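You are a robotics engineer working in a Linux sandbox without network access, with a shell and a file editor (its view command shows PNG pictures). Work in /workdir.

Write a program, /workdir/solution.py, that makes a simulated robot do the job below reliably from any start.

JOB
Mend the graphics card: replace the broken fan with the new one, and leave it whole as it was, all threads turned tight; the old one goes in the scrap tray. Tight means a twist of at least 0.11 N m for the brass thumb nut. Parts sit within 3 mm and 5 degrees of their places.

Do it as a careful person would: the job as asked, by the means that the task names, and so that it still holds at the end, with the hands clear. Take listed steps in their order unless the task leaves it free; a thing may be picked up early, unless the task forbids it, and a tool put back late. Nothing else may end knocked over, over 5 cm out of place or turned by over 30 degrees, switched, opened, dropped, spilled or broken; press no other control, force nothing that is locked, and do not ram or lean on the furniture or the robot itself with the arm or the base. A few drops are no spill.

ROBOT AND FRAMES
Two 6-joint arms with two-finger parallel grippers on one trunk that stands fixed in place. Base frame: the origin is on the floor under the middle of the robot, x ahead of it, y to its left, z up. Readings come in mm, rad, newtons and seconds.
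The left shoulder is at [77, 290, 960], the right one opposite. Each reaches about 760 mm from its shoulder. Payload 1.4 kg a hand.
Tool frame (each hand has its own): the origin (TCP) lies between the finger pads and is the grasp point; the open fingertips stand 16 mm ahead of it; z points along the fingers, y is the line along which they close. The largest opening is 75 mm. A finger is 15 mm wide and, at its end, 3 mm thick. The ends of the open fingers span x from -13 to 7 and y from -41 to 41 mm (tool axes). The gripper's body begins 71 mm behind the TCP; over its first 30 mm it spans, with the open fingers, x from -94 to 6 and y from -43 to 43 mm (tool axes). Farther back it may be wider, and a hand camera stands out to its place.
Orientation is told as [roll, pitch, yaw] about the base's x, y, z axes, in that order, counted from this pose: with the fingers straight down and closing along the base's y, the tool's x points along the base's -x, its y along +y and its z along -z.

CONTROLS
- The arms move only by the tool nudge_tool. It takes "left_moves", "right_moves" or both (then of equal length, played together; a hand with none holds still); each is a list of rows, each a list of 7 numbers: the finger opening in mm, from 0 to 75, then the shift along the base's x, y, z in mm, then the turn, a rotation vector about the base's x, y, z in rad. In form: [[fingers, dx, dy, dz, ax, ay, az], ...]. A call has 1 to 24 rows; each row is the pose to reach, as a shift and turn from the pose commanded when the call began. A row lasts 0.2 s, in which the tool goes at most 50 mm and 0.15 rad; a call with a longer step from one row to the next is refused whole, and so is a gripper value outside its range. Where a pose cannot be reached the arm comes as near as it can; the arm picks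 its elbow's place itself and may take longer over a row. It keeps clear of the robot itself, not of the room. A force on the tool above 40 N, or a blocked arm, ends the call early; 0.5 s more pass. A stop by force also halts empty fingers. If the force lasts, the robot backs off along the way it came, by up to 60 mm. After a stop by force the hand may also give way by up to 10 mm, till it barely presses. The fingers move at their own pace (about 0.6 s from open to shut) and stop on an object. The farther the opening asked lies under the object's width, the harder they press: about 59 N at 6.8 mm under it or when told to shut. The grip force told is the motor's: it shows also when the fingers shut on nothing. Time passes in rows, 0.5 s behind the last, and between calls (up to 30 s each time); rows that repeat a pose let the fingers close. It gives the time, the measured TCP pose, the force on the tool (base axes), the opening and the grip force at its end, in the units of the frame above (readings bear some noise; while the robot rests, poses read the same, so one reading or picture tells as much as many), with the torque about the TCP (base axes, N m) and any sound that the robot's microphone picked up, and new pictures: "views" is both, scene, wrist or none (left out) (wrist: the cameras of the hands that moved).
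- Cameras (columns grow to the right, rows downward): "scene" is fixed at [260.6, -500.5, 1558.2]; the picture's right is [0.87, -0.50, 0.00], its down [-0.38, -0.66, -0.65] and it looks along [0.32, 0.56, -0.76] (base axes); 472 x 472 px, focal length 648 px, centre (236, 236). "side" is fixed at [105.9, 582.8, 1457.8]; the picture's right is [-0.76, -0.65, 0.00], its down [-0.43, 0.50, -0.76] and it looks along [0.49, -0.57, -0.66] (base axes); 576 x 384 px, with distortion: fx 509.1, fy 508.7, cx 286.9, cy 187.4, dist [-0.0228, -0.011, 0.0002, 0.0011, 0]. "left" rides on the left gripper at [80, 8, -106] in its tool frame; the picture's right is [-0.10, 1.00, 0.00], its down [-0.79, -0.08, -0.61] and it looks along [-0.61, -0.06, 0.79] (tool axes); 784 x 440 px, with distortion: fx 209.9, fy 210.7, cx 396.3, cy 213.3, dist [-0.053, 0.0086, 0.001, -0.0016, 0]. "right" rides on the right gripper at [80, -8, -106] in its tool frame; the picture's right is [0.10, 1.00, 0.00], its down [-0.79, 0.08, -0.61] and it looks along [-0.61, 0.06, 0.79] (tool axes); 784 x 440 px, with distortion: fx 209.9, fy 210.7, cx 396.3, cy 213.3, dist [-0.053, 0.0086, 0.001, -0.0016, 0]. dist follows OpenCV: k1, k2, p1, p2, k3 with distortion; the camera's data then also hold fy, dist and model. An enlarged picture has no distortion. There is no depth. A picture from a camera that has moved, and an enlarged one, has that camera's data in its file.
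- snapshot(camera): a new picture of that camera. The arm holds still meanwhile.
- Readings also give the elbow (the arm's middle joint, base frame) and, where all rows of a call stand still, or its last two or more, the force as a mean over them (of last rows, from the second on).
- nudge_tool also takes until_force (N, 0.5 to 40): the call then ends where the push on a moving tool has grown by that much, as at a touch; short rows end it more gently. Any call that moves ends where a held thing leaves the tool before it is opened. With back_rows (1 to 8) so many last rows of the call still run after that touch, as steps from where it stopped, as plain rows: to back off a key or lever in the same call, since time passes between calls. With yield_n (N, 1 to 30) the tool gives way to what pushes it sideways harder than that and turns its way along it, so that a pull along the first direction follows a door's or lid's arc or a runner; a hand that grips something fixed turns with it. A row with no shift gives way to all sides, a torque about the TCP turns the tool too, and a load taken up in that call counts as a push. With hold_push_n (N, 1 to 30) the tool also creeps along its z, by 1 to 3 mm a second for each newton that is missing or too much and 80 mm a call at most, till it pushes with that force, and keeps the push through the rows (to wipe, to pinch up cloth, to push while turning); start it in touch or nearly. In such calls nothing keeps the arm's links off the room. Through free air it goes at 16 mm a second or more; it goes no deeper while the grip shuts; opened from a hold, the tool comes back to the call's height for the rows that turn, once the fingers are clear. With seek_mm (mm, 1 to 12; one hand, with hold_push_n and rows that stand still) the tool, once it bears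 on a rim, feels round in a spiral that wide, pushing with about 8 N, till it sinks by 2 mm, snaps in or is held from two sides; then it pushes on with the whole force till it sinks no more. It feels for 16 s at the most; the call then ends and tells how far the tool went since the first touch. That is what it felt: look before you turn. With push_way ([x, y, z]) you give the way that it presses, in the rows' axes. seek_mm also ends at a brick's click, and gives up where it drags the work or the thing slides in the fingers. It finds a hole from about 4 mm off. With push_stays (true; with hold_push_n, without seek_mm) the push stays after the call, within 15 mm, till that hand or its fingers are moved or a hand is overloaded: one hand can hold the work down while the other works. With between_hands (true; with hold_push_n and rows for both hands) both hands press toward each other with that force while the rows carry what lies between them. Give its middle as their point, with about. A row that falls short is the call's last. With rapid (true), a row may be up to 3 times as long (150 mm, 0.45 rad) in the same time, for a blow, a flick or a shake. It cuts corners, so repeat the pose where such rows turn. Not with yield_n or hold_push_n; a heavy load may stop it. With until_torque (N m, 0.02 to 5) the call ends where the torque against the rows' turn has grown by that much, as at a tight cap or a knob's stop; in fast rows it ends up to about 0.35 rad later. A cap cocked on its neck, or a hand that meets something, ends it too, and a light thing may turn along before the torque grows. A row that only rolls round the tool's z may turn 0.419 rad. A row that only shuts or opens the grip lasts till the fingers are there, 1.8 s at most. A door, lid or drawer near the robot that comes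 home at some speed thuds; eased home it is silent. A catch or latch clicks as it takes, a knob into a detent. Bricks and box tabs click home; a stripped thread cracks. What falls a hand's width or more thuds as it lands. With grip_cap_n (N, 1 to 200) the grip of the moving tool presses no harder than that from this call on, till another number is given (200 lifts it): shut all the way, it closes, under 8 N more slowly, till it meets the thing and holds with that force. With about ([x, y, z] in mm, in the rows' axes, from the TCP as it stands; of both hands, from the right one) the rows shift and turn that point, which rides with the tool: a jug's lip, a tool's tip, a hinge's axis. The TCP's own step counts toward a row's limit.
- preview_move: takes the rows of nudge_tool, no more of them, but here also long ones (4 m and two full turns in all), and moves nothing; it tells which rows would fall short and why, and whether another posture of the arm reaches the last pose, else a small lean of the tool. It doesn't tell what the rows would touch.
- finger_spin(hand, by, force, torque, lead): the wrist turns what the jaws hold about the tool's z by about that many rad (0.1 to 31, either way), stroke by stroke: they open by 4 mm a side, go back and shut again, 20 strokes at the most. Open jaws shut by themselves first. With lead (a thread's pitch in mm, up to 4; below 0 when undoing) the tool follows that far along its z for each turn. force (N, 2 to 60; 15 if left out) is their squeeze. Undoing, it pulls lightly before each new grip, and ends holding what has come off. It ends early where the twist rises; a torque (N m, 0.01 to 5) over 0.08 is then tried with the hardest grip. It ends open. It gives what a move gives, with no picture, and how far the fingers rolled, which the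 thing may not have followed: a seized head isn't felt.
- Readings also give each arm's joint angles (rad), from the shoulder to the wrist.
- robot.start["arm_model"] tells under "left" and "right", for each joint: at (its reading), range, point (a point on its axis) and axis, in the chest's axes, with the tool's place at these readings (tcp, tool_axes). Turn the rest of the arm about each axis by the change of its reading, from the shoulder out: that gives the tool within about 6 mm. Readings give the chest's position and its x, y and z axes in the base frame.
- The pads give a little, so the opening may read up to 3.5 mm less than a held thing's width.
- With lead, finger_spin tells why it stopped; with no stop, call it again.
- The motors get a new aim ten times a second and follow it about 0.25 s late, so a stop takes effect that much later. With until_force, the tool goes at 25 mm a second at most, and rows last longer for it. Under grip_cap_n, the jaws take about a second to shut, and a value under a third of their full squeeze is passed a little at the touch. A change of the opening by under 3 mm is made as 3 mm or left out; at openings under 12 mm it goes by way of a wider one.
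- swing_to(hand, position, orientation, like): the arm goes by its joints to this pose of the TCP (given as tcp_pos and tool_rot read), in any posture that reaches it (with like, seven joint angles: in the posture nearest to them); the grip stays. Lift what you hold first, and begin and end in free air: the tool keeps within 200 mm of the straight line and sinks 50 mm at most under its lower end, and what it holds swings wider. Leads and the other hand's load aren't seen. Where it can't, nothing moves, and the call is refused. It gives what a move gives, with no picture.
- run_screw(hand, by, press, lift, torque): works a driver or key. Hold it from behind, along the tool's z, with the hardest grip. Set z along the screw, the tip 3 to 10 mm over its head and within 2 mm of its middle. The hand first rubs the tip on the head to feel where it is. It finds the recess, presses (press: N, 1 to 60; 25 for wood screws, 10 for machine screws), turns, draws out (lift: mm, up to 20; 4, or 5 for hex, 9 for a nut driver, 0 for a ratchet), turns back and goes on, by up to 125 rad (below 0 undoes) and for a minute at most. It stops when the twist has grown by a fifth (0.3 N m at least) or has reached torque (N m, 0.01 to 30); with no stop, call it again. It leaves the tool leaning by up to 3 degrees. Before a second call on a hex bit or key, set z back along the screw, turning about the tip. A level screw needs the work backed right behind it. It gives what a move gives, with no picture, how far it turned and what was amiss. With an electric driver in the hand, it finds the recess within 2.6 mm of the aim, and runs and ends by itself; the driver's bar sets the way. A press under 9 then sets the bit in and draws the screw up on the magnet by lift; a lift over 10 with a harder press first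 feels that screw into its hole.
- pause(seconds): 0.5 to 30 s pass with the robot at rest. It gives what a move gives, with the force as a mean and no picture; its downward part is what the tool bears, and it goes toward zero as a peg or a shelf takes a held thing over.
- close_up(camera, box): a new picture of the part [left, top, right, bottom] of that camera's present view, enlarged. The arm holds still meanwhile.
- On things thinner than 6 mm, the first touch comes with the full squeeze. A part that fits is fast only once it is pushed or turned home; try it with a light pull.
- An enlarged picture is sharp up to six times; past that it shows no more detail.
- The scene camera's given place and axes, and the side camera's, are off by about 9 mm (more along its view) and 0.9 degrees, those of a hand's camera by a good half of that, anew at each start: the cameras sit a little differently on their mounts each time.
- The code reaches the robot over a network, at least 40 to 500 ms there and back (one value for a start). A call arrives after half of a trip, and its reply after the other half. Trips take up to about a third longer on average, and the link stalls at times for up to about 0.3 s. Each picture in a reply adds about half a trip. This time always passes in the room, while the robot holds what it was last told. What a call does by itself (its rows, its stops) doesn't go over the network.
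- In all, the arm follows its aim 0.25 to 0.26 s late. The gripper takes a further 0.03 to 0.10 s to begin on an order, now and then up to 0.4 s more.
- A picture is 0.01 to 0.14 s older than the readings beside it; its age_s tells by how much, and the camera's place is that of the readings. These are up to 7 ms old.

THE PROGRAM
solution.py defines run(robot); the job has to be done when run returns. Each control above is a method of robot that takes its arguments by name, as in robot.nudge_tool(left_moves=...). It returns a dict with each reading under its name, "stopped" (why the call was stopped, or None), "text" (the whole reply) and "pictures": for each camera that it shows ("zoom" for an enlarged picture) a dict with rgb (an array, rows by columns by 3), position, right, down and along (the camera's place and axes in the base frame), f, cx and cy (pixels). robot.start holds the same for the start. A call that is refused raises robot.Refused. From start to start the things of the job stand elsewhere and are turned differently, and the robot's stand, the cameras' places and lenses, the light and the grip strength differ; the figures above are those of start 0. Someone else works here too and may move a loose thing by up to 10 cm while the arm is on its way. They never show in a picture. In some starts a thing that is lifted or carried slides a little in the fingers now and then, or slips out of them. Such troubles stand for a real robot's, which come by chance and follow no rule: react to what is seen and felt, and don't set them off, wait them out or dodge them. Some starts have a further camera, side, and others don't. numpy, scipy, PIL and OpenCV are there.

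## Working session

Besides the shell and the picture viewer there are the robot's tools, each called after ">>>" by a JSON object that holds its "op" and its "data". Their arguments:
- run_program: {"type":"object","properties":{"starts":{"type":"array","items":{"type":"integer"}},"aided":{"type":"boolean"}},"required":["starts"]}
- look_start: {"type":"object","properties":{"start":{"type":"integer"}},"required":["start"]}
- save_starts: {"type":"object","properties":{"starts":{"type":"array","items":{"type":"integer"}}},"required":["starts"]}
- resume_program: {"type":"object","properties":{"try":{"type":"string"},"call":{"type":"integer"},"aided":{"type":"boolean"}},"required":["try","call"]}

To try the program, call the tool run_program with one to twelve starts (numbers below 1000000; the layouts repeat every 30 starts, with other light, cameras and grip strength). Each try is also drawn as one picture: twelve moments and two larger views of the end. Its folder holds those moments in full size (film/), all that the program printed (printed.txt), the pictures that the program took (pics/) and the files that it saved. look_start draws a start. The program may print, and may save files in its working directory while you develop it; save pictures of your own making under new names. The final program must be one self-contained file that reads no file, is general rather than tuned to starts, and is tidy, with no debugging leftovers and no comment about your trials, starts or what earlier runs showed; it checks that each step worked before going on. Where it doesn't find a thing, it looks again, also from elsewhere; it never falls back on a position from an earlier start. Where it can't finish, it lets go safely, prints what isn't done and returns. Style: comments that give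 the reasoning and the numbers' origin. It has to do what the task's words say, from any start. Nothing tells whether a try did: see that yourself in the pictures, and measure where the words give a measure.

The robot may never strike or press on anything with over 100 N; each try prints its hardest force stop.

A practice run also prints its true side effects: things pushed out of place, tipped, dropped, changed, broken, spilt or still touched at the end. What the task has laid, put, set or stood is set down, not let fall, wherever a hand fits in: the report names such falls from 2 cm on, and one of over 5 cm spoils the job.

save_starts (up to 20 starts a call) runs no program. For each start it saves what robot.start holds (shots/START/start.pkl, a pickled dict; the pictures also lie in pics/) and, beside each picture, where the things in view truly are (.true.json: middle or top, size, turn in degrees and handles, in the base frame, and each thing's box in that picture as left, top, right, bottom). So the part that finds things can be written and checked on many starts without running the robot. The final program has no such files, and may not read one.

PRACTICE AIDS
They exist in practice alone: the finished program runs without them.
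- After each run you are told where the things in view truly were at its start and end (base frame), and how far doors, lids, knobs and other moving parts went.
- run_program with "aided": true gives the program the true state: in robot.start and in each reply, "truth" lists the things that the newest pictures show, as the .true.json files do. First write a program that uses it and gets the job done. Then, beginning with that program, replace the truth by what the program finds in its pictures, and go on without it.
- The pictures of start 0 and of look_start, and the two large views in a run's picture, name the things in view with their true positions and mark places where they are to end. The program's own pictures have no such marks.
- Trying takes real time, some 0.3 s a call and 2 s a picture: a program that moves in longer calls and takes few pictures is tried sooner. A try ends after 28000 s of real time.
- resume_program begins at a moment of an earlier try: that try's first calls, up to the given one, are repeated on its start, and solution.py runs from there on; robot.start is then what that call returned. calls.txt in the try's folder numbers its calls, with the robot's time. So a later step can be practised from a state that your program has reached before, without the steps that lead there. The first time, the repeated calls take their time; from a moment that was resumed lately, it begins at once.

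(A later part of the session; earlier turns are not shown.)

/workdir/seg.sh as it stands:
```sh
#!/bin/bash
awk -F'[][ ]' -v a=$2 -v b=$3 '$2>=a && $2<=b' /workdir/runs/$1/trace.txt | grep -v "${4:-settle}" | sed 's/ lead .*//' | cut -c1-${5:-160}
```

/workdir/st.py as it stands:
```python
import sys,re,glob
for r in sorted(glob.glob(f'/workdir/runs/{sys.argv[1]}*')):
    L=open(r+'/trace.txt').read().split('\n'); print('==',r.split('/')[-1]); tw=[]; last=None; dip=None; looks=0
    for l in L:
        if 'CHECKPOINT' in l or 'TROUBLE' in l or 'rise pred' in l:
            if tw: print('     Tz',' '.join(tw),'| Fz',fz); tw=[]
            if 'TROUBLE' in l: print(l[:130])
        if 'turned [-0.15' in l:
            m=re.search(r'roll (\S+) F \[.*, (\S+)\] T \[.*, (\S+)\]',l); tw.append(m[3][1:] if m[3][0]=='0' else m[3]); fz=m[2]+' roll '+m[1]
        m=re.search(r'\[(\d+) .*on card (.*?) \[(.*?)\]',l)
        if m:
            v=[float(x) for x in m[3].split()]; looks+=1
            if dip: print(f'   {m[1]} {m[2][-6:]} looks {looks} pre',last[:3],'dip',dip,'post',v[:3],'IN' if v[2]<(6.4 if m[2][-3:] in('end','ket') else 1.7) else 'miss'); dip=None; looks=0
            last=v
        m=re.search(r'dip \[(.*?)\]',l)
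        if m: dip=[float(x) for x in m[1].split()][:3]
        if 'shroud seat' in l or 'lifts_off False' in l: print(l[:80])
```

>>> {"op": "run_program", "data": {"starts": [138,139,140,141,142,143,144,145,146,147,148,149], "aided": true}}

```text
start 138: the program ran to its end; ended at 962 s after 473 calls; force stops 0; side effects: none; picture: runs/033_start138/film.png
truly, at the start (base frame, mm): graphics card middle [442.0, 190.0, 760.0], turned -137.0 degrees; blue fan middle [458.0, 201.0, 764.0], turned -137.0 degrees; new fan middle [281.0, -59.0, 745.0], turned -46.0 degrees; fan shroud middle [438.0, 182.0, 763.0], turned -137.0 degrees; brass thumb nut middle [487.0, 228.0, 780.0], turned -137.0 degrees; brass thumb nut middle [388.0, 137.0, 780.0], turned -137.0 degrees; broken fan middle [417.0, 163.0, 764.0], turned -137.0 degrees; scrap tray top [435.0, -33.0, 744.0], turned -7.0 degrees; scrap tray middle [435.0, -33.0, 753.0], turned -7.0 degrees
truly, at the end (base frame, mm): graphics card middle [439.0, 197.0, 760.0], turned -133.0 degrees; blue fan middle [455.0, 208.0, 764.0], turned -133.0 degrees; new fan middle [416.0, 167.0, 764.0], turned 47.0 degrees; fan shroud middle [435.0, 187.0, 763.0], turned -133.0 degrees; brass thumb nut middle [481.0, 237.0, 780.0], turned -116.0 degrees; brass thumb nut middle [390.0, 139.0, 780.0], turned -156.0 degrees; broken fan middle [443.0, -33.0, 749.0], turned -120.0 degrees; scrap tray top [435.0, -33.0, 744.0], turned -7.0 degrees; scrap tray middle [435.0, -33.0, 753.0], turned -7.0 degrees
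The fan is replaced, both nuts are tight, and the broken fan is in the scrap tray.
calls 473 sim 961.9 real 1370

start 139: the program ran to its end; ended at 1207 s after 603 calls; force stops 0; side effects: none; picture: runs/033_start139/film.png
truly, at the start (base frame, mm): graphics card middle [458.0, 205.0, 760.0], turned -24.0 degrees; blue fan middle [441.0, 216.0, 764.0], turned -24.0 degrees; new fan middle [460.0, -57.0, 745.0], turned 166.0 degrees; fan shroud middle [467.0, 205.0, 763.0], turned -24.0 degrees; brass thumb nut middle [406.0, 231.0, 780.0], turned -24.0 degrees; brass thumb nut middle [528.0, 178.0, 780.0], turned -24.0 degrees; broken fan middle [493.0, 193.0, 764.0], turned -24.0 degrees; scrap tray top [570.0, -150.0, 744.0], turned -90.0 degrees; scrap tray middle [570.0, -150.0, 753.0], turned -90.0 degrees
truly, at the end (base frame, mm): graphics card middle [467.0, 216.0, 760.0], turned -20.0 degrees; blue fan middle [450.0, 225.0, 764.0], turned -20.0 degrees; new fan middle [502.0, 206.0, 764.0], turned 160.0 degrees; fan shroud middle [476.0, 216.0, 763.0], turned -20.0 degrees; brass thumb nut middle [413.0, 239.0, 780.0], turned 37.0 degrees; brass thumb nut middle [539.0, 193.0, 780.0], turned -23.0 degrees; broken fan middle [580.0, -149.0, 749.0], turned -88.0 degrees; scrap tray top [570.0, -150.0, 744.0], turned -90.0 degrees; scrap tray middle [570.0, -150.0, 753.0], turned -90.0 degrees
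The fan is replaced, both nuts are tight, and the broken fan is in the scrap tray.
calls 603 sim 1206.5 real 1702

start 140: the program ran to its end; ended at 1124 s after 572 calls; force stops 0; side effects: none; picture: runs/033_start140/film.png
truly, at the start (base frame, mm): graphics card middle [554.0, 99.0, 760.0], turned -104.0 degrees; blue fan middle [562.0, 117.0, 764.0], turned -104.0 degrees; new fan middle [437.0, -32.0, 745.0], turned 88.0 degrees; fan shroud middle [555.0, 89.0, 763.0], turned -104.0 degrees; brass thumb nut middle [571.0, 154.0, 780.0], turned -104.0 degrees; brass thumb nut middle [539.0, 24.0, 780.0], turned -104.0 degrees; broken fan middle [549.0, 62.0, 764.0], turned -104.0 degrees; scrap tray top [520.0, -250.0, 744.0], turned -90.0 degrees; scrap tray middle [520.0, -250.0, 753.0], turned -90.0 degrees
truly, at the end (base frame, mm): graphics card middle [558.0, 99.0, 760.0], turned -103.0 degrees; blue fan middle [565.0, 116.0, 764.0], turned -103.0 degrees; new fan middle [553.0, 62.0, 764.0], turned 168.0 degrees; fan shroud middle [559.0, 89.0, 763.0], turned -103.0 degrees; brass thumb nut middle [573.0, 155.0, 780.0], turned -38.0 degrees; brass thumb nut middle [544.0, 24.0, 780.0], turned -136.0 degrees; broken fan middle [532.0, -249.0, 749.0], turned -179.0 degrees; scrap tray top [520.0, -250.0, 744.0], turned -90.0 degrees; scrap tray middle [520.0, -250.0, 753.0], turned -90.0 degrees
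The fan is replaced, both nuts are tight, and the broken fan is in the scrap tray.
calls 572 sim 1124.1 real 1547

start 141: the program ran to its end; ended at 1093 s after 532 calls; force stops 0; side effects: none; picture: runs/033_start141/film.png
truly, at the start (base frame, mm): graphics card middle [525.0, 111.0, 760.0], turned -69.0 degrees; blue fan middle [521.0, 130.0, 764.0], turned -69.0 degrees; new fan middle [344.0, -178.0, 745.0], turned 177.0 degrees; fan shroud middle [531.0, 103.0, 763.0], turned -69.0 degrees; brass thumb nut middle [508.0, 166.0, 780.0], turned -69.0 degrees; brass thumb nut middle [555.0, 41.0, 780.0], turned -69.0 degrees; broken fan middle [541.0, 77.0, 764.0], turned -69.0 degrees; scrap tray top [515.0, -129.0, 744.0], turned 137.0 degrees; scrap tray middle [515.0, -129.0, 753.0], turned 137.0 degrees
truly, at the end (base frame, mm): graphics card middle [512.0, 115.0, 760.0], turned -68.0 degrees; blue fan middle [508.0, 134.0, 764.0], turned -68.0 degrees; new fan middle [529.0, 82.0, 764.0], turned 112.0 degrees; fan shroud middle [518.0, 109.0, 763.0], turned -69.0 degrees; brass thumb nut middle [493.0, 170.0, 780.0], turned -38.0 degrees; brass thumb nut middle [542.0, 46.0, 780.0], turned -94.0 degrees; broken fan middle [514.0, -128.0, 749.0], turned -149.0 degrees; scrap tray top [515.0, -129.0, 744.0], turned 137.0 degrees; scrap tray middle [515.0, -129.0, 753.0], turned 137.0 degrees
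The fan is replaced, both nuts are tight, and the broken fan is in the scrap tray.
calls 532 sim 1093.3 real 1499

start 142: the program ran to its end; ended at 1031 s after 462 calls; force stops 0; side effects: none; picture: runs/033_start142/film.png
truly, at the start (base frame, mm): graphics card middle [375.0, 164.0, 760.0], turned -59.0 degrees; blue fan middle [367.0, 182.0, 764.0], turned -59.0 degrees; new fan middle [414.0, 9.0, 745.0], turned 32.0 degrees; fan shroud middle [382.0, 158.0, 763.0], turned -59.0 degrees; brass thumb nut middle [348.0, 215.0, 780.0], turned -59.0 degrees; brass thumb nut middle [416.0, 100.0, 780.0], turned -59.0 degrees; broken fan middle [396.0, 134.0, 764.0], turned -59.0 degrees; scrap tray top [539.0, 108.0, 744.0], turned -2.0 degrees; scrap tray middle [539.0, 108.0, 753.0], turned -2.0 degrees; leaflet middle [730.0, 140.0, 873.0], turned -91.0 degrees
truly, at the end (base frame, mm): graphics card middle [368.0, 162.0, 760.0], turned -60.0 degrees; blue fan middle [361.0, 180.0, 764.0], turned -59.0 degrees; new fan middle [389.0, 132.0, 764.0], turned 120.0 degrees; fan shroud middle [375.0, 156.0, 763.0], turned -60.0 degrees; brass thumb nut middle [342.0, 214.0, 780.0], turned 42.0 degrees; brass thumb nut middle [409.0, 98.0, 780.0], turned -10.0 degrees; broken fan middle [542.0, 107.0, 749.0], turned -30.0 degrees; scrap tray top [539.0, 108.0, 744.0], turned -2.0 degrees; scrap tray middle [539.0, 108.0, 753.0], turned -2.0 degrees
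Trying to fit the new fan: the new fan has moved.
Trying to screw on the thumb nut at the card's end: the thumb nut at the card's end is not seen clearly on the card.
The fan is replaced, both nuts are tight, and the broken fan is in the scrap tray.
calls 462 sim 1031.2 real 1450

start 143: the program ran to its end; ended at 1106 s after 543 calls; force stops 0; side effects: none; picture: runs/033_start143/film.png
truly, at the start (base frame, mm): graphics card middle [538.0, 81.0, 760.0], turned -100.0 degrees; blue fan middle [544.0, 99.0, 764.0], turned -100.0 degrees; new fan middle [353.0, -50.0, 745.0], turned 51.0 degrees; fan shroud middle [539.0, 72.0, 763.0], turned -100.0 degrees; brass thumb nut middle [551.0, 138.0, 780.0], turned -100.0 degrees; brass thumb nut middle [528.0, 6.0, 780.0], turned -100.0 degrees; broken fan middle [534.0, 44.0, 764.0], turned -100.0 degrees; scrap tray top [448.0, -257.0, 744.0], turned -38.0 degrees; scrap tray middle [448.0, -257.0, 753.0], turned -38.0 degrees
truly, at the end (base frame, mm): graphics card middle [534.0, 85.0, 760.0], turned -100.0 degrees; blue fan middle [540.0, 103.0, 764.0], turned -100.0 degrees; new fan middle [531.0, 48.0, 764.0], turned -10.0 degrees; fan shroud middle [536.0, 75.0, 763.0], turned -100.0 degrees; brass thumb nut middle [547.0, 141.0, 780.0], turned -30.0 degrees; brass thumb nut middle [524.0, 9.0, 780.0], turned -78.0 degrees; broken fan middle [456.0, -249.0, 749.0], turned -180.0 degrees; scrap tray top [448.0, -257.0, 744.0], turned -38.0 degrees; scrap tray middle [448.0, -257.0, 753.0], turned -38.0 degrees
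The fan is replaced, both nuts are tight, and the broken fan is in the scrap tray.
calls 543 sim 1106.3 real 1567

start 144: the program ran to its end; ended at 1192 s after 507 calls; force stops 0; side effects: none; picture: runs/033_start144/film.png
truly, at the start (base frame, mm): graphics card middle [440.0, 220.0, 760.0], turned -76.0 degrees; blue fan middle [438.0, 240.0, 764.0], turned -76.0 degrees; new fan middle [591.0, 133.0, 745.0], turned 42.0 degrees; fan shroud middle [445.0, 212.0, 763.0], turned -76.0 degrees; brass thumb nut middle [428.0, 277.0, 780.0], turned -76.0 degrees; brass thumb nut middle [461.0, 148.0, 780.0], turned -76.0 degrees; broken fan middle [452.0, 185.0, 764.0], turned -76.0 degrees; scrap tray top [570.0, -150.0, 744.0], turned -90.0 degrees; scrap tray middle [570.0, -150.0, 753.0], turned -90.0 degrees
truly, at the end (base frame, mm): graphics card middle [436.0, 213.0, 760.0], turned -79.0 degrees; blue fan middle [436.0, 232.0, 764.0], turned -79.0 degrees; new fan middle [446.0, 177.0, 764.0], turned 11.0 degrees; fan shroud middle [441.0, 206.0, 763.0], turned -79.0 degrees; brass thumb nut middle [427.0, 271.0, 780.0], turned -14.0 degrees; brass thumb nut middle [453.0, 139.0, 780.0], turned -94.0 degrees; broken fan middle [568.0, -144.0, 749.0], turned -61.0 degrees; scrap tray top [567.0, -145.0, 744.0], turned -90.0 degrees; scrap tray middle [567.0, -145.0, 753.0], turned -90.0 degrees
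Trying to screw on the thumb nut at the card's end: the thumb nut at the card's end is not where it was.
The fan is replaced, both nuts are tight, and the broken fan is in the scrap tray.
calls 507 sim 1191.6 real 1574

start 145: the program ran to its end; ended at 1045 s after 508 calls; force stops 0; side effects: none; picture: runs/033_start145/film.png
truly, at the start (base frame, mm): graphics card middle [453.0, 267.0, 760.0], turned -55.0 degrees; blue fan middle [445.0, 284.0, 764.0], turned -55.0 degrees; new fan middle [353.0, -112.0, 745.0], turned -54.0 degrees; fan shroud middle [461.0, 261.0, 763.0], turned -55.0 degrees; brass thumb nut middle [423.0, 316.0, 780.0], turned -55.0 degrees; brass thumb nut middle [499.0, 206.0, 780.0], turned -55.0 degrees; broken fan middle [477.0, 238.0, 764.0], turned -55.0 degrees; scrap tray top [486.0, 42.0, 744.0], turned 53.0 degrees; scrap tray middle [486.0, 42.0, 753.0], turned 53.0 degrees
truly, at the end (base frame, mm): graphics card middle [458.0, 271.0, 760.0], turned -58.0 degrees; blue fan middle [451.0, 289.0, 764.0], turned -58.0 degrees; new fan middle [481.0, 242.0, 764.0], turned 32.0 degrees; fan shroud middle [466.0, 265.0, 763.0], turned -58.0 degrees; brass thumb nut middle [430.0, 322.0, 780.0], turned -1.0 degrees; brass thumb nut middle [501.0, 209.0, 780.0], turned -49.0 degrees; broken fan middle [487.0, 44.0, 749.0], turned 60.0 degrees; scrap tray top [486.0, 42.0, 744.0], turned 53.0 degrees; scrap tray middle [486.0, 42.0, 753.0], turned 53.0 degrees
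The fan is replaced, both nuts are tight, and the broken fan is in the scrap tray.
calls 508 sim 1045.2 real 1429

start 146: the program ran to its end; ended at 982 s after 507 calls; force stops 0; side effects: none; picture: runs/033_start146/film.png
truly, at the start (base frame, mm): graphics card middle [441.0, 192.0, 760.0], turned -119.0 degrees; blue fan middle [453.0, 207.0, 764.0], turned -119.0 degrees; new fan middle [369.0, -81.0, 745.0], turned 54.0 degrees; fan shroud middle [439.0, 183.0, 763.0], turned -119.0 degrees; brass thumb nut middle [472.0, 241.0, 780.0], turned -119.0 degrees; brass thumb nut middle [406.0, 125.0, 780.0], turned -119.0 degrees; broken fan middle [425.0, 159.0, 764.0], turned -119.0 degrees; scrap tray top [520.0, -50.0, 744.0], turned -90.0 degrees; scrap tray middle [520.0, -50.0, 753.0], turned -90.0 degrees; leaflet middle [685.0, 283.0, 873.0], turned -98.0 degrees
truly, at the end (base frame, mm): graphics card middle [451.0, 191.0, 760.0], turned -121.0 degrees; blue fan middle [464.0, 206.0, 764.0], turned -121.0 degrees; new fan middle [435.0, 158.0, 764.0], turned 59.0 degrees; fan shroud middle [449.0, 182.0, 763.0], turned -121.0 degrees; brass thumb nut middle [483.0, 239.0, 780.0], turned 119.0 degrees; brass thumb nut middle [414.0, 125.0, 780.0], turned -145.0 degrees; broken fan middle [523.0, -47.0, 749.0], turned -148.0 degrees; scrap tray top [520.0, -50.0, 744.0], turned -90.0 degrees; scrap tray middle [520.0, -50.0, 753.0], turned -90.0 degrees; leaflet middle [685.0, 283.0, 873.0], turned -98.0 degrees
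The fan is replaced, both nuts are tight, and the broken fan is in the scrap tray.
calls 507 sim 981.6 real 1413

start 147: the program ran to its end; ended at 1110 s after 548 calls; force stops 0; side effects: none; picture: runs/033_start147/film.png
truly, at the start (base frame, mm): graphics card middle [490.0, 60.0, 760.0], turned -91.0 degrees; blue fan middle [493.0, 79.0, 764.0], turned -91.0 degrees; new fan middle [596.0, 34.0, 745.0], turned 45.0 degrees; fan shroud middle [493.0, 51.0, 763.0], turned -91.0 degrees; brass thumb nut middle [494.0, 118.0, 780.0], turned -91.0 degrees; brass thumb nut middle [492.0, -16.0, 780.0], turned -91.0 degrees; broken fan middle [492.0, 23.0, 764.0], turned -91.0 degrees; scrap tray top [645.0, -150.0, 744.0], turned -77.0 degrees; scrap tray middle [645.0, -150.0, 753.0], turned -77.0 degrees
truly, at the end (base frame, mm): graphics card middle [481.0, 64.0, 760.0], turned -91.0 degrees; blue fan middle [484.0, 83.0, 764.0], turned -91.0 degrees; new fan middle [483.0, 27.0, 764.0], turned 179.0 degrees; fan shroud middle [484.0, 56.0, 763.0], turned -91.0 degrees; brass thumb nut middle [485.0, 122.0, 780.0], turned -33.0 degrees; brass thumb nut middle [482.0, -12.0, 780.0], turned -126.0 degrees; broken fan middle [645.0, -152.0, 749.0], turned -149.0 degrees; scrap tray top [645.0, -150.0, 744.0], turned -77.0 degrees
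The fan is replaced, both nuts are tight, and the broken fan is in the scrap tray.
calls 548 sim 1110.4 real 1580

start 148: the program ran to its end; ended at 1088 s after 552 calls; force stops 0; side effects: none; picture: runs/033_start148/film.png
truly, at the start (base frame, mm): graphics card middle [519.0, 166.0, 760.0], turned -140.0 degrees; blue fan middle [535.0, 176.0, 764.0], turned -140.0 degrees; new fan middle [377.0, -81.0, 745.0], turned 88.0 degrees; fan shroud middle [514.0, 158.0, 763.0], turned -140.0 degrees; brass thumb nut middle [565.0, 201.0, 780.0], turned -140.0 degrees; brass thumb nut middle [463.0, 115.0, 780.0], turned -140.0 degrees; broken fan middle [492.0, 140.0, 764.0], turned -140.0 degrees; scrap tray top [517.0, -102.0, 744.0], turned -59.0 degrees; scrap tray middle [517.0, -102.0, 753.0], turned -59.0 degrees
truly, at the end (base frame, mm): graphics card middle [530.0, 176.0, 760.0], turned -137.0 degrees; blue fan middle [546.0, 186.0, 764.0], turned -138.0 degrees; new fan middle [505.0, 149.0, 764.0], turned -137.0 degrees; fan shroud middle [526.0, 168.0, 763.0], turned -138.0 degrees; brass thumb nut middle [575.0, 213.0, 780.0], turned -75.0 degrees; brass thumb nut middle [476.0, 123.0, 780.0], turned -173.0 degrees; broken fan middle [523.0, -101.0, 749.0], turned -151.0 degrees; scrap tray top [517.0, -102.0, 744.0], turned -59.0 degrees; scrap tray middle [517.0, -102.0, 753.0], turned -59.0 degrees
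The fan is replaced, both nuts are tight, and the broken fan is in the scrap tray.
calls 552 sim 1087.7 real 1514

start 149: the program ran to its end; ended at 1091 s after 556 calls; force stops 0; side effects: none; picture: runs/033_start149/film.png
truly, at the start (base frame, mm): graphics card middle [542.0, 99.0, 760.0], turned -29.0 degrees; blue fan middle [526.0, 111.0, 764.0], turned -29.0 degrees; new fan middle [328.0, -182.0, 745.0], turned 45.0 degrees; fan shroud middle [551.0, 98.0, 763.0], turned -29.0 degrees; brass thumb nut middle [492.0, 130.0, 780.0], turned -29.0 degrees; brass thumb nut middle [610.0, 66.0, 780.0], turned -29.0 degrees; broken fan middle [575.0, 85.0, 764.0], turned -29.0 degrees; scrap tray top [471.0, -121.0, 744.0], turned -133.0 degrees; scrap tray middle [471.0, -121.0, 753.0], turned -133.0 degrees; leaflet middle [781.0, 107.0, 873.0], turned -90.0 degrees
truly, at the end (base frame, mm): graphics card middle [526.0, 101.0, 760.0], turned -29.0 degrees; blue fan middle [511.0, 114.0, 764.0], turned -29.0 degrees; new fan middle [560.0, 86.0, 764.0], turned 61.0 degrees; fan shroud middle [535.0, 100.0, 763.0], turned -29.0 degrees; brass thumb nut middle [476.0, 133.0, 780.0], turned 83.0 degrees; brass thumb nut middle [593.0, 67.0, 780.0], turned -11.0 degrees; broken fan middle [475.0, -119.0, 749.0], turned -148.0 degrees; scrap tray top [471.0, -121.0, 744.0], turned -133.0 degrees; scrap tray middle [471.0, -121.0, 753.0], turned -133.0 degrees
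The fan is replaced, both nuts are tight, and the broken fan is in the scrap tray.
calls 556 sim 1091.0 real 1521
```

```bash
cd /workdir; for s in 142 144; do for n in $(grep TROUBLE runs/033_start$s/trace.txt | sed 's/^\[\([0-9]*\).*/\1/'); do echo "== $s $n"; ./seg.sh 033_start$s $((n-6)) $((n+2)) "settle\|travelled" 150 | head -16; done; done
```

```text
== 142 189
[184 460.0]      fit broken fan span 7.5 n 118/139 0.85  [ 0.4  0.2  2.6  0.1 -0.3 -0. ] 0.1s
[184 460.0]    saw broken fan [561.1 102.7 756.6 -29.9   0.3]  truth@184 [542, 107, 749, -30, 0]
[184 460.0] CHECKPOINT fit the new fan
[184 460.0]   pick left new fan lean 0 roll -0.33 stretch 0.945 strain 10
[186 464.2]      fit new fan span 7.5 n 132/148 0.89  [ 8.7 -4.9  2.1  0.2 -0.   0.5] 0.1s
[186 464.2]    saw new fan [429.5   6.2 751.3  32.    0.2] learnt truth@186 [414, 9, 745, 32, 0]
[188 467.0]      fit new fan span 7.5 n 4/152 0.03 FAIL [ 0.3  0.5 -3.1  2.7 -0.7  2.9] 0.1s
[189 467.0]      fit new fan span 33 n 96/108 0.89  [-35.  -65.4 -32.3  -0.1  -0.3   2. ] 0.6s
[189 467.0]    saw new fan [427.6 -51.3 750.8  34.1   0.3] learnt truth@189 [413, -46, 745, 35, 0]
[189 467.0] TROUBLE the new fan has moved
[190 471.7]   pick left new fan lean 0 roll -1.78 stretch 0.934 strain 19
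== 142 254
[251 571.1]   picked [ 321.4   10.6  779.7 -146.1    0.3] F [-0.7, -0.5, -3.7] T [-0.06, -0.07, 0.0] gap 14.6
[253 574.5]      fit e card's end span 4.5 n 20/31 0.65 FAIL [-0.6 -1.7  5.  -0.  -0.   0. ] 0.1s
[253 574.5]      fit e card's end span 15 n 21/33 0.64 FAIL [-0.6  1.8  1.2 -8.6 -0.   0. ] 0.4s
[254 574.5]      fit card span 7.5 n 335/343 0.98  [ 0.7 -1.   0.4  0.3  0.2 -0.2] 0.2s
[254 574.5]    saw card [393.6 155.  772.2 -58.3   0.1] learnt truth@254 [377, 159, 763, -58, 0]
[254 574.5] TROUBLE the thumb nut at the card's end is not seen clearly on the card
[255 578.3]   set_down left thumb nut at the card's end [ 475.   220.   756.  -102.3    0. ]
== 144 300
[294 698.7]      fit shroud span 7.5 n 324/324 1.00  [-0.4 -0.1  0.6  0.8  0.5 -0.1] 0.1s
[294 698.7]      fit card span 7.5 n 153/164 0.93  [ 0.2 -0.3  0.8 -0.4 -0.6 -0. ] 0.1s
[294 698.7]    on card shroud [-0.7  0.2 -0.2  0.7  0.5 -0.1] truth@294 [444, 210, 763, -76, 0]
[295 698.7]   shroud seat [-0.7  0.7  0.   0.   0.   0. ]
[295 698.7] CHECKPOINT screw on the thumb nut at the card's end
[295 698.7]   pick left thumb nut at the card's end lean 0 roll 0.04 stretch 0.916 strain 1
[297 705.0]      fit e card's end span 7.5 n 0/74 0.00 FAIL [-7.5 -4.5  0.   0.   0.   0. ] 0.1s
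[298 705.0]      fit e card's end span 33 n 0/54 0.00 FAIL [-23.6   1.2  32.    0.    0.    0. ] 0.1s
[300 705.0]      fit e card's end span 14.0 n 69/74 0.93  [ 0.4  0.6  2.2 -0.   0.  -0.4] 0.1s
[300 705.0]   scan left thumb nut at the card's end True [ 336.7   20.8  756.  -166.6    0. ] truth@300 [434, 369, 748, -34, 0] [324, 25, 748, -72, 0]
[300 705.0] TROUBLE the thumb nut at the card's end is not where it was
[301 711.4]   pick left thumb nut at the card's end lean 0 roll 0.24 stretch 0.81 strain 0
```

```bash
cd /workdir; python3 st.py 033 2>/dev/null | grep -E "Tz|miss|==" | sed 's/ *Tz .*\( [^ ]* [^ ]* [^ ]* [^ ]* [^ ]*\) | Fz.*/   Tz..\1/' | awk '/==/{printf "\n%s",$2;next}{printf " |%s",$0}' | tr -s ' ' | cut -c1-260
```

```text
033_start138 | Tz.. .08 .06 .1 .09 .08 | Tz.. .15 .22 .17 .27 .34 | Tz.. .09 .1 .13 .22 .29
033_start139 | 354 's end looks 13 pre [-0.5, 0.1, 9.7] dip [-1.1, 0.4, -3.9] post [2.0, 0.6, 8.3] miss | 375 's end looks 8 pre [1.9, 0.3, 11.7] dip [-0.6, 0.1, -3.8] post [1.3, 0.3, 8.2] miss | Tz.. .03 .1 .16 .14 .22 | Tz .27 .31 | Fz 5.1 roll 1.76 | Tz.. .
033_start140 | Tz.. .09 .06 .06 .09 .07 | Tz.. .05 .14 .14 .22 .32 | Tz.. .12 .14 .15 .23 .31
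033_start141 | Tz.. .11 .1 .07 .09 .09 | Tz.. .18 .23 .17 .27 .32 | Tz.. .12 .18 .13 .23 .29
033_start142 | Tz.. .1 .14 .23 .24 .21 | Tz .25 .2 .33 | Fz 5.4 roll 1.61 | Tz.. .08 .13 .17 .22 .31
033_start143 | Tz.. .09 .09 .12 .09 .12 | Tz.. .17 .23 .24 .24 .36 | Tz.. .11 .17 .21 .25 .31
033_start144 | Tz.. .08 .08 .09 .14 .14 | Tz .18 .25 .3 | Fz 3.8 roll 1.59 | Tz.. .12 .1 .2 .23 .31
033_start145 | Tz.. .1 .14 .17 .24 .26 | Tz .28 .27 | Fz 4.6 roll 1.74 | Tz.. .08 .14 .16 .22 .3
033_start146 | 221 ew fan looks 4 pre [0.0, 1.7, 9.8] dip [0.4, 0.1, -2.4] post [0.6, 2.2, 7.1] miss | Tz.. .09 .05 .11 .06 .07 | Tz.. .15 .22 .22 .27 .34 | Tz.. .08 .06 .1 .02 .04 | Tz.. .14 .13 .18 .29 .3
033_start147 | Tz.. .08 .08 .07 .08 .11 | Tz.. .12 .21 .26 .24 .27 | Tz.. .09 .14 .17 .23 .32
033_start148 | Tz.. .1 .07 .13 .06 .12 | Tz.. .12 .12 .15 .25 .32 | Tz.. .15 .15 .21 .24 .34
033_start149 | Tz.. .11 .09 .16 .21 .22 | Tz .21 .27 .21 .34 | Fz 4.3 roll 1.47 | Tz.. .12 .17 .19 .29 .32
```

```bash
cd /workdir; cat src/*.py > solution.py; rm -rf src_c10; cp -r src src_c10; python3 -c "import ast;ast.parse(open('solution.py').read())"; wc solution.py; md5sum solution.py; grep -n -i -E "open\(|pickle|truth|TRACE|import |start [0-9]|trial|earlier" solution.py
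```

```text
 1946 12544 96302 solution.py
6033a9a24a82c4945b9f7008056a22fa  solution.py
17:import collections
18:import contextlib
19:import copy
20:import functools
21:import itertools
23:import cv2
24:import numpy as np
39:    sine, cosine = np.linalg.norm(spin), (np.trace(matrix) - 1) / 2
```

>>> {"op": "run_program", "data": {"starts": [210,211,212,213,214,215,216,217,218,219,220,221]}}

```text
start 210: the program ran to its end; ended at 1019 s after 551 calls; force stops 0; side effects: none; picture: runs/034_start210/film.png
truly, at the start (base frame, mm): graphics card middle [445.0, 84.0, 760.0], turned -44.0 degrees; blue fan middle [433.0, 99.0, 764.0], turned -44.0 degrees; new fan middle [358.0, -89.0, 745.0], turned -90.0 degrees; fan shroud middle [453.0, 80.0, 763.0], turned -44.0 degrees; brass thumb nut middle [405.0, 126.0, 780.0], turned -44.0 degrees; brass thumb nut middle [502.0, 33.0, 780.0], turned -44.0 degrees; broken fan middle [474.0, 60.0, 764.0], turned -44.0 degrees; scrap tray top [570.0, -150.0, 744.0], turned -90.0 degrees; scrap tray middle [570.0, -150.0, 753.0], turned -90.0 degrees
truly, at the end (base frame, mm): graphics card middle [454.0, 80.0, 760.0], turned -43.0 degrees; blue fan middle [442.0, 96.0, 764.0], turned -43.0 degrees; new fan middle [484.0, 57.0, 764.0], turned -134.0 degrees; fan shroud middle [463.0, 77.0, 763.0], turned -43.0 degrees; brass thumb nut middle [414.0, 122.0, 780.0], turned 29.0 degrees; brass thumb nut middle [512.0, 31.0, 780.0], turned 149.0 degrees; broken fan middle [575.0, -150.0, 749.0], turned -150.0 degrees; scrap tray top [570.0, -150.0, 744.0], turned -90.0 degrees; scrap tray middle [570.0, -150.0, 753.0], turned -90.0 degrees
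The fan is replaced, both nuts are tight, and the broken fan is in the scrap tray.

start 211: the program ran to its end; ended at 1054 s after 493 calls; force stops 0; side effects: none; picture: runs/034_start211/film.png
truly, at the start (base frame, mm): graphics card middle [318.0, 313.0, 760.0], turned -112.0 degrees; blue fan middle [327.0, 330.0, 764.0], turned -112.0 degrees; new fan middle [471.0, 153.0, 745.0], turned 18.0 degrees; fan shroud middle [317.0, 304.0, 763.0], turned -112.0 degrees; brass thumb nut middle [342.0, 366.0, 780.0], turned -112.0 degrees; brass thumb nut middle [292.0, 242.0, 780.0], turned -112.0 degrees; broken fan middle [307.0, 278.0, 764.0], turned -112.0 degrees; scrap tray top [278.0, 51.0, 744.0], turned 89.0 degrees; scrap tray middle [278.0, 51.0, 753.0], turned 89.0 degrees
truly, at the end (base frame, mm): graphics card middle [317.0, 314.0, 760.0], turned -114.0 degrees; blue fan middle [328.0, 330.0, 764.0], turned -114.0 degrees; new fan middle [305.0, 279.0, 764.0], turned 65.0 degrees; fan shroud middle [316.0, 304.0, 763.0], turned -115.0 degrees; brass thumb nut middle [344.0, 366.0, 780.0], turned -92.0 degrees; brass thumb nut middle [289.0, 244.0, 780.0], turned -143.0 degrees; broken fan middle [278.0, 48.0, 749.0], turned 121.0 degrees; scrap tray top [278.0, 51.0, 744.0], turned 89.0 degrees; scrap tray middle [278.0, 51.0, 753.0], turned 89.0 degrees; leaflet middle [706.0, 304.0, 873.0], turned -84.0 degrees
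The fan is replaced, both nuts are tight, and the broken fan is in the scrap tray.

start 212: the program ran to its end; ended at 1309 s after 590 calls; force stops 0; side effects: none; picture: runs/034_start212/film.png
truly, at the start (base frame, mm): graphics card middle [467.0, 124.0, 760.0], turned -96.0 degrees; blue fan middle [472.0, 143.0, 764.0], turned -96.0 degrees; new fan middle [621.0, -97.0, 745.0], turned 156.0 degrees; fan shroud middle [469.0, 115.0, 763.0], turned -96.0 degrees; brass thumb nut middle [477.0, 182.0, 780.0], turned -96.0 degrees; brass thumb nut middle [462.0, 48.0, 780.0], turned -96.0 degrees; broken fan middle [467.0, 87.0, 764.0], turned -96.0 degrees; scrap tray top [440.0, -205.0, 744.0], turned -64.0 degrees; scrap tray middle [440.0, -205.0, 753.0], turned -64.0 degrees; leaflet middle [747.0, 213.0, 873.0], turned -82.0 degrees
truly, at the end (base frame, mm): graphics card middle [467.0, 118.0, 760.0], turned -98.0 degrees; blue fan middle [473.0, 136.0, 764.0], turned -97.0 degrees; new fan middle [466.0, 80.0, 764.0], turned 83.0 degrees; fan shroud middle [470.0, 109.0, 763.0], turned -97.0 degrees; brass thumb nut middle [484.0, 268.0, 748.0], turned -56.0 degrees; brass thumb nut middle [480.0, 46.0, 780.0], turned 59.0 degrees; broken fan middle [456.0, -199.0, 749.0], turned -151.0 degrees; scrap tray top [440.0, -205.0, 744.0], turned -64.0 degrees; scrap tray middle [440.0, -205.0, 753.0], turned -64.0 degrees; leaflet middle [747.0, 213.0, 873.0], turned -82.0 degrees
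Trying to bring the card within reach: the card has moved.
Trying to fit the new fan: the new fan is not where it was.
Trying to screw on the thumb nut at the card's end: the left arm cannot reach [479.  47. 809.].
Trying to screw on the thumb nut at the card's end: the left arm cannot reach [483.  42. 810.].
Trying to screw on the thumb nut at the card's end: the left hand bears on something.
Trying to screw on the thumb nut at the card's end: the card has moved.
Trying to screw on the thumb nut at the card's end: the left arm cannot reach [482.  43. 811.].
Trying to screw on the thumb nut at the card's end: the left arm cannot reach [473.  54. 811.].
Trying to screw on the thumb nut at the card's end: the left arm cannot reach [473.  54. 811.].
Trying to screw on the thumb nut at the card's end: the left arm cannot reach [473.  54. 811.].
Not done: screw on the thumb nut at the card's end; screw on the thumb nut by the bracket; put the card back; take the hands clear

start 213: the program ran to its end; ended at 1013 s after 510 calls; force stops 0; side effects: none; picture: runs/034_start213/film.png
truly, at the start (base frame, mm): graphics card middle [416.0, 100.0, 760.0], turned -112.0 degrees; blue fan middle [425.0, 117.0, 764.0], turned -112.0 degrees; new fan middle [490.0, -119.0, 745.0], turned -160.0 degrees; fan shroud middle [415.0, 91.0, 763.0], turned -112.0 degrees; brass thumb nut middle [440.0, 153.0, 780.0], turned -112.0 degrees; brass thumb nut middle [390.0, 29.0, 780.0], turned -112.0 degrees; broken fan middle [405.0, 65.0, 764.0], turned -112.0 degrees; scrap tray top [630.0, -22.0, 744.0], turned -41.0 degrees; leaflet middle [620.0, 385.0, 873.0], turned -60.0 degrees; scrap tray middle [630.0, -22.0, 753.0], turned -41.0 degrees
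truly, at the end (base frame, mm): graphics card middle [417.0, 97.0, 760.0], turned -116.0 degrees; blue fan middle [428.0, 112.0, 764.0], turned -116.0 degrees; new fan middle [404.0, 62.0, 764.0], turned 154.0 degrees; fan shroud middle [416.0, 86.0, 763.0], turned -116.0 degrees; brass thumb nut middle [445.0, 148.0, 780.0], turned -48.0 degrees; brass thumb nut middle [387.0, 27.0, 780.0], turned -146.0 degrees; broken fan middle [630.0, -20.0, 749.0], turned -150.0 degrees; scrap tray top [630.0, -22.0, 744.0], turned -41.0 degrees; leaflet middle [620.0, 385.0, 873.0], turned -60.0 degrees
The fan is replaced, both nuts are tight, and the broken fan is in the scrap tray.

start 214: the program ran to its end; ended at 1150 s after 537 calls; force stops 0; side effects: none; picture: runs/034_start214/film.png
truly, at the start (base frame, mm): graphics card middle [466.0, 129.0, 760.0], turned -45.0 degrees; blue fan middle [454.0, 144.0, 764.0], turned -45.0 degrees; new fan middle [634.0, 106.0, 745.0], turned 177.0 degrees; fan shroud middle [474.0, 125.0, 763.0], turned -45.0 degrees; brass thumb nut middle [426.0, 172.0, 780.0], turned -45.0 degrees; brass thumb nut middle [522.0, 78.0, 780.0], turned -45.0 degrees; broken fan middle [494.0, 105.0, 764.0], turned -45.0 degrees; scrap tray top [438.0, -153.0, 744.0], turned 23.0 degrees; scrap tray middle [438.0, -153.0, 753.0], turned 23.0 degrees
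truly, at the end (base frame, mm): graphics card middle [476.0, 131.0, 760.0], turned -44.0 degrees; blue fan middle [465.0, 146.0, 764.0], turned -44.0 degrees; new fan middle [505.0, 108.0, 764.0], turned 136.0 degrees; fan shroud middle [484.0, 127.0, 763.0], turned -44.0 degrees; brass thumb nut middle [436.0, 173.0, 780.0], turned 26.0 degrees; brass thumb nut middle [533.0, 80.0, 780.0], turned -98.0 degrees; broken fan middle [440.0, -152.0, 749.0], turned -146.0 degrees; scrap tray top [438.0, -153.0, 744.0], turned 23.0 degrees; scrap tray middle [438.0, -153.0, 753.0], turned 23.0 degrees
Trying to take off the thumb nut at the card's end: the left arm stopped: stopped in row 21 (left hand): the held thing left the tool; the commanded pose is now the measured one.
The fan is replaced, both nuts are tight, and the broken fan is in the scrap tray.

start 215: the program ran to its end; ended at 1290 s after 720 calls; force stops 0; side effects: none; picture: runs/034_start215/film.png
truly, at the start (base frame, mm): graphics card middle [555.0, 151.0, 760.0], turned -131.0 degrees; blue fan middle [570.0, 163.0, 764.0], turned -131.0 degrees; new fan middle [525.0, -223.0, 745.0], turned 167.0 degrees; fan shroud middle [552.0, 142.0, 763.0], turned -131.0 degrees; brass thumb nut middle [595.0, 193.0, 780.0], turned -131.0 degrees; brass thumb nut middle [508.0, 91.0, 780.0], turned -131.0 degrees; broken fan middle [534.0, 121.0, 764.0], turned -131.0 degrees; scrap tray top [670.0, -150.0, 744.0], turned -90.0 degrees; scrap tray middle [670.0, -150.0, 753.0], turned -90.0 degrees
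truly, at the end (base frame, mm): graphics card middle [538.0, 143.0, 760.0], turned -133.0 degrees; blue fan middle [553.0, 155.0, 764.0], turned -133.0 degrees; new fan middle [515.0, 114.0, 764.0], turned -133.0 degrees; fan shroud middle [535.0, 134.0, 763.0], turned -133.0 degrees; brass thumb nut middle [579.0, 184.0, 780.0], turned -113.0 degrees; brass thumb nut middle [488.0, 85.0, 780.0], turned -121.0 degrees; broken fan middle [673.0, -151.0, 749.0], turned -90.0 degrees; scrap tray top [670.0, -150.0, 744.0], turned -90.0 degrees
The fan is replaced, both nuts are tight, and the broken fan is in the scrap tray.

start 216: the program ran to its end; ended at 1101 s after 514 calls; force stops 0; side effects: none; picture: runs/034_start216/film.png
truly, at the start (base frame, mm): graphics card middle [447.0, 171.0, 760.0], turned -130.0 degrees; blue fan middle [462.0, 183.0, 764.0], turned -130.0 degrees; new fan middle [596.0, 174.0, 745.0], turned -16.0 degrees; fan shroud middle [444.0, 162.0, 763.0], turned -130.0 degrees; brass thumb nut middle [487.0, 213.0, 780.0], turned -130.0 degrees; brass thumb nut middle [401.0, 111.0, 780.0], turned -130.0 degrees; broken fan middle [426.0, 141.0, 764.0], turned -130.0 degrees; scrap tray top [558.0, -62.0, 744.0], turned -63.0 degrees; scrap tray middle [558.0, -62.0, 753.0], turned -63.0 degrees
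truly, at the end (base frame, mm): graphics card middle [450.0, 176.0, 760.0], turned -128.0 degrees; blue fan middle [464.0, 189.0, 764.0], turned -128.0 degrees; new fan middle [430.0, 145.0, 764.0], turned 52.0 degrees; fan shroud middle [447.0, 166.0, 763.0], turned -128.0 degrees; brass thumb nut middle [488.0, 220.0, 780.0], turned -112.0 degrees; brass thumb nut middle [406.0, 114.0, 780.0], turned -153.0 degrees; broken fan middle [566.0, -58.0, 749.0], turned -149.0 degrees; scrap tray top [558.0, -62.0, 744.0], turned -63.0 degrees
The fan is replaced, both nuts are tight, and the broken fan is in the scrap tray.

start 217: the program ran to its end; ended at 1024 s after 548 calls; force stops 0; side effects: none; picture: runs/034_start217/film.png
truly, at the start (base frame, mm): graphics card middle [496.0, 115.0, 760.0], turned -70.0 degrees; blue fan middle [492.0, 134.0, 764.0], turned -70.0 degrees; new fan middle [327.0, 146.0, 745.0], turned 122.0 degrees; fan shroud middle [502.0, 108.0, 763.0], turned -70.0 degrees; brass thumb nut middle [478.0, 171.0, 780.0], turned -70.0 degrees; brass thumb nut middle [525.0, 45.0, 780.0], turned -70.0 degrees; broken fan middle [511.0, 82.0, 764.0], turned -70.0 degrees; scrap tray top [374.0, -131.0, 744.0], turned 13.0 degrees; scrap tray middle [374.0, -131.0, 753.0], turned 13.0 degrees; leaflet middle [731.0, 196.0, 873.0], turned -84.0 degrees
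truly, at the end (base frame, mm): graphics card middle [503.0, 114.0, 760.0], turned -70.0 degrees; blue fan middle [500.0, 133.0, 764.0], turned -70.0 degrees; new fan middle [519.0, 80.0, 764.0], turned 110.0 degrees; fan shroud middle [510.0, 106.0, 763.0], turned -70.0 degrees; brass thumb nut middle [486.0, 170.0, 780.0], turned -6.0 degrees; brass thumb nut middle [532.0, 44.0, 780.0], turned -61.0 degrees; broken fan middle [378.0, -127.0, 749.0], turned -146.0 degrees; scrap tray top [375.0, -132.0, 744.0], turned 13.0 degrees; scrap tray middle [375.0, -132.0, 753.0], turned 13.0 degrees
The fan is replaced, both nuts are tight, and the broken fan is in the scrap tray.

start 218: the program ran to its end; ended at 944 s after 496 calls; force stops 0; side effects: none; picture: runs/034_start218/film.png
truly, at the start (base frame, mm): graphics card middle [437.0, 266.0, 760.0], turned -148.0 degrees; blue fan middle [455.0, 274.0, 764.0], turned -148.0 degrees; new fan middle [385.0, 103.0, 745.0], turned 176.0 degrees; fan shroud middle [431.0, 259.0, 763.0], turned -148.0 degrees; brass thumb nut middle [488.0, 294.0, 780.0], turned -148.0 degrees; brass thumb nut middle [374.0, 223.0, 780.0], turned -148.0 degrees; broken fan middle [407.0, 244.0, 764.0], turned -148.0 degrees; scrap tray top [564.0, 50.0, 744.0], turned 168.0 degrees; scrap tray middle [564.0, 50.0, 753.0], turned 168.0 degrees
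truly, at the end (base frame, mm): graphics card middle [440.0, 281.0, 760.0], turned -173.0 degrees; blue fan middle [460.0, 280.0, 764.0], turned -173.0 degrees; new fan middle [404.0, 273.0, 764.0], turned -173.0 degrees; fan shroud middle [431.0, 277.0, 763.0], turned -174.0 degrees; brass thumb nut middle [498.0, 285.0, 780.0], turned -160.0 degrees; brass thumb nut middle [365.0, 269.0, 780.0], turned 119.0 degrees; broken fan middle [567.0, 47.0, 749.0], turned 151.0 degrees; scrap tray top [564.0, 50.0, 744.0], turned 168.0 degrees
The fan is replaced, both nuts are tight, and the broken fan is in the scrap tray.

start 219: the program ran to its end; ended at 1079 s after 562 calls; force stops 0; side effects: none; picture: runs/034_start219/film.png
truly, at the start (base frame, mm): graphics card middle [461.0, 43.0, 760.0], turned -105.0 degrees; blue fan middle [469.0, 61.0, 764.0], turned -105.0 degrees; new fan middle [300.0, 151.0, 745.0], turned -157.0 degrees; fan shroud middle [462.0, 34.0, 763.0], turned -105.0 degrees; brass thumb nut middle [480.0, 98.0, 780.0], turned -105.0 degrees; brass thumb nut middle [444.0, -31.0, 780.0], turned -105.0 degrees; broken fan middle [455.0, 7.0, 764.0], turned -105.0 degrees; scrap tray top [651.0, -56.0, 744.0], turned -45.0 degrees; leaflet middle [600.0, 364.0, 873.0], turned -38.0 degrees; scrap tray middle [651.0, -56.0, 753.0], turned -45.0 degrees
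truly, at the end (base frame, mm): graphics card middle [443.0, 47.0, 760.0], turned -105.0 degrees; blue fan middle [451.0, 64.0, 764.0], turned -105.0 degrees; new fan middle [437.0, 11.0, 764.0], turned 165.0 degrees; fan shroud middle [444.0, 37.0, 763.0], turned -106.0 degrees; brass thumb nut middle [461.0, 102.0, 780.0], turned -90.0 degrees; brass thumb nut middle [426.0, -27.0, 780.0], turned -86.0 degrees; broken fan middle [652.0, -57.0, 749.0], turned -152.0 degrees; scrap tray top [651.0, -56.0, 744.0], turned -45.0 degrees; leaflet middle [600.0, 364.0, 873.0], turned -38.0 degrees
Trying to screw on the thumb nut by the bracket: the thumb nut by the bracket is not where it was.
The fan is replaced, both nuts are tight, and the broken fan is in the scrap tray.

start 220: the program ran to its end; ended at 1307 s after 642 calls; force stops 0; side effects: none; picture: runs/034_start220/film.png
truly, at the start (base frame, mm): graphics card middle [544.0, 103.0, 760.0], turned -67.0 degrees; blue fan middle [539.0, 122.0, 764.0], turned -67.0 degrees; new fan middle [365.0, -101.0, 745.0], turned 7.0 degrees; fan shroud middle [550.0, 96.0, 763.0], turned -67.0 degrees; brass thumb nut middle [523.0, 157.0, 780.0], turned -67.0 degrees; brass thumb nut middle [577.0, 34.0, 780.0], turned -67.0 degrees; broken fan middle [561.0, 70.0, 764.0], turned -67.0 degrees; scrap tray top [570.0, -150.0, 744.0], turned -90.0 degrees; scrap tray middle [570.0, -150.0, 753.0], turned -90.0 degrees
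truly, at the end (base frame, mm): graphics card middle [531.0, 110.0, 760.0], turned -66.0 degrees; blue fan middle [526.0, 129.0, 764.0], turned -66.0 degrees; new fan middle [549.0, 77.0, 764.0], turned 24.0 degrees; fan shroud middle [537.0, 104.0, 763.0], turned -66.0 degrees; brass thumb nut middle [510.0, 165.0, 780.0], turned -5.0 degrees; brass thumb nut middle [564.0, 42.0, 780.0], turned -102.0 degrees; broken fan middle [570.0, -149.0, 749.0], turned -148.0 degrees; scrap tray top [570.0, -150.0, 744.0], turned -90.0 degrees; scrap tray middle [570.0, -150.0, 753.0], turned -90.0 degrees
Trying to put the broken fan in the scrap tray: the fingers shut to 51.5 mm, which is not the broken fan.
Trying to fit the new fan: the new fan is not where it was.
The fan is replaced, both nuts are tight, and the broken fan is in the scrap tray.

start 221: the program ran to its end; ended at 1250 s after 610 calls; force stops 0; side effects: none; picture: runs/034_start221/film.png
truly, at the start (base frame, mm): graphics card middle [534.0, 263.0, 760.0], turned -155.0 degrees; blue fan middle [552.0, 268.0, 764.0], turned -155.0 degrees; new fan middle [543.0, 55.0, 745.0], turned 121.0 degrees; fan shroud middle [527.0, 257.0, 763.0], turned -155.0 degrees; brass thumb nut middle [588.0, 284.0, 780.0], turned -155.0 degrees; brass thumb nut middle [466.0, 229.0, 780.0], turned -155.0 degrees; broken fan middle [502.0, 245.0, 764.0], turned -155.0 degrees; scrap tray top [423.0, -82.0, 744.0], turned -67.0 degrees; scrap tray middle [423.0, -82.0, 753.0], turned -67.0 degrees
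truly, at the end (base frame, mm): graphics card middle [540.0, 262.0, 760.0], turned -155.0 degrees; blue fan middle [559.0, 267.0, 764.0], turned -155.0 degrees; new fan middle [508.0, 244.0, 764.0], turned -155.0 degrees; fan shroud middle [534.0, 255.0, 763.0], turned -155.0 degrees; brass thumb nut middle [594.0, 284.0, 780.0], turned -144.0 degrees; brass thumb nut middle [473.0, 227.0, 780.0], turned 177.0 degrees; broken fan middle [423.0, -84.0, 749.0], turned 120.0 degrees; scrap tray top [423.0, -82.0, 744.0], turned -67.0 degrees; scrap tray middle [423.0, -82.0, 753.0], turned -67.0 degrees
The fan is replaced, both nuts are tight, and the broken fan is in the scrap tray.
```

```bash
cd /workdir; ls runs/034_start218 runs/034_start218/film | head -30; head -5 runs/034_start218/calls.txt | cut -c1-250; grep -n -i -B3 -A6 "left the tool\|swing" runs/034_start214/calls.txt | cut -c1-200 | head -40
```

```text
runs/034_start218:
calls.txt
film
film.png
pics
printed.txt
solution.py

runs/034_start218/film:
00_0s.png
01_38s.png
02_66s.png
03_103s.png
04_157s.png
05_233s.png
06_291s.png
07_403s.png
08_563s.png
09_735s.png
10_822s.png
11_944s.png
1 2.4 s nudge_tool
2 7.9 s nudge_tool
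3 8.0 s close_up
4 8.3 s close_up
5 11.7 s nudge_tool
110-110 252.9 s close_up
111-111 255.0 s nudge_tool
112-112 261.1 s nudge_tool
113:113 262.1 s swing_to
114:114 263.0 s swing_to
115-115 264.6 s nudge_tool
116-116 267.9 s nudge_tool
117-117 268.2 s snapshot
118-118 268.6 s close_up
119-119 269.1 s close_up
120-120 274.9 s nudge_tool
```

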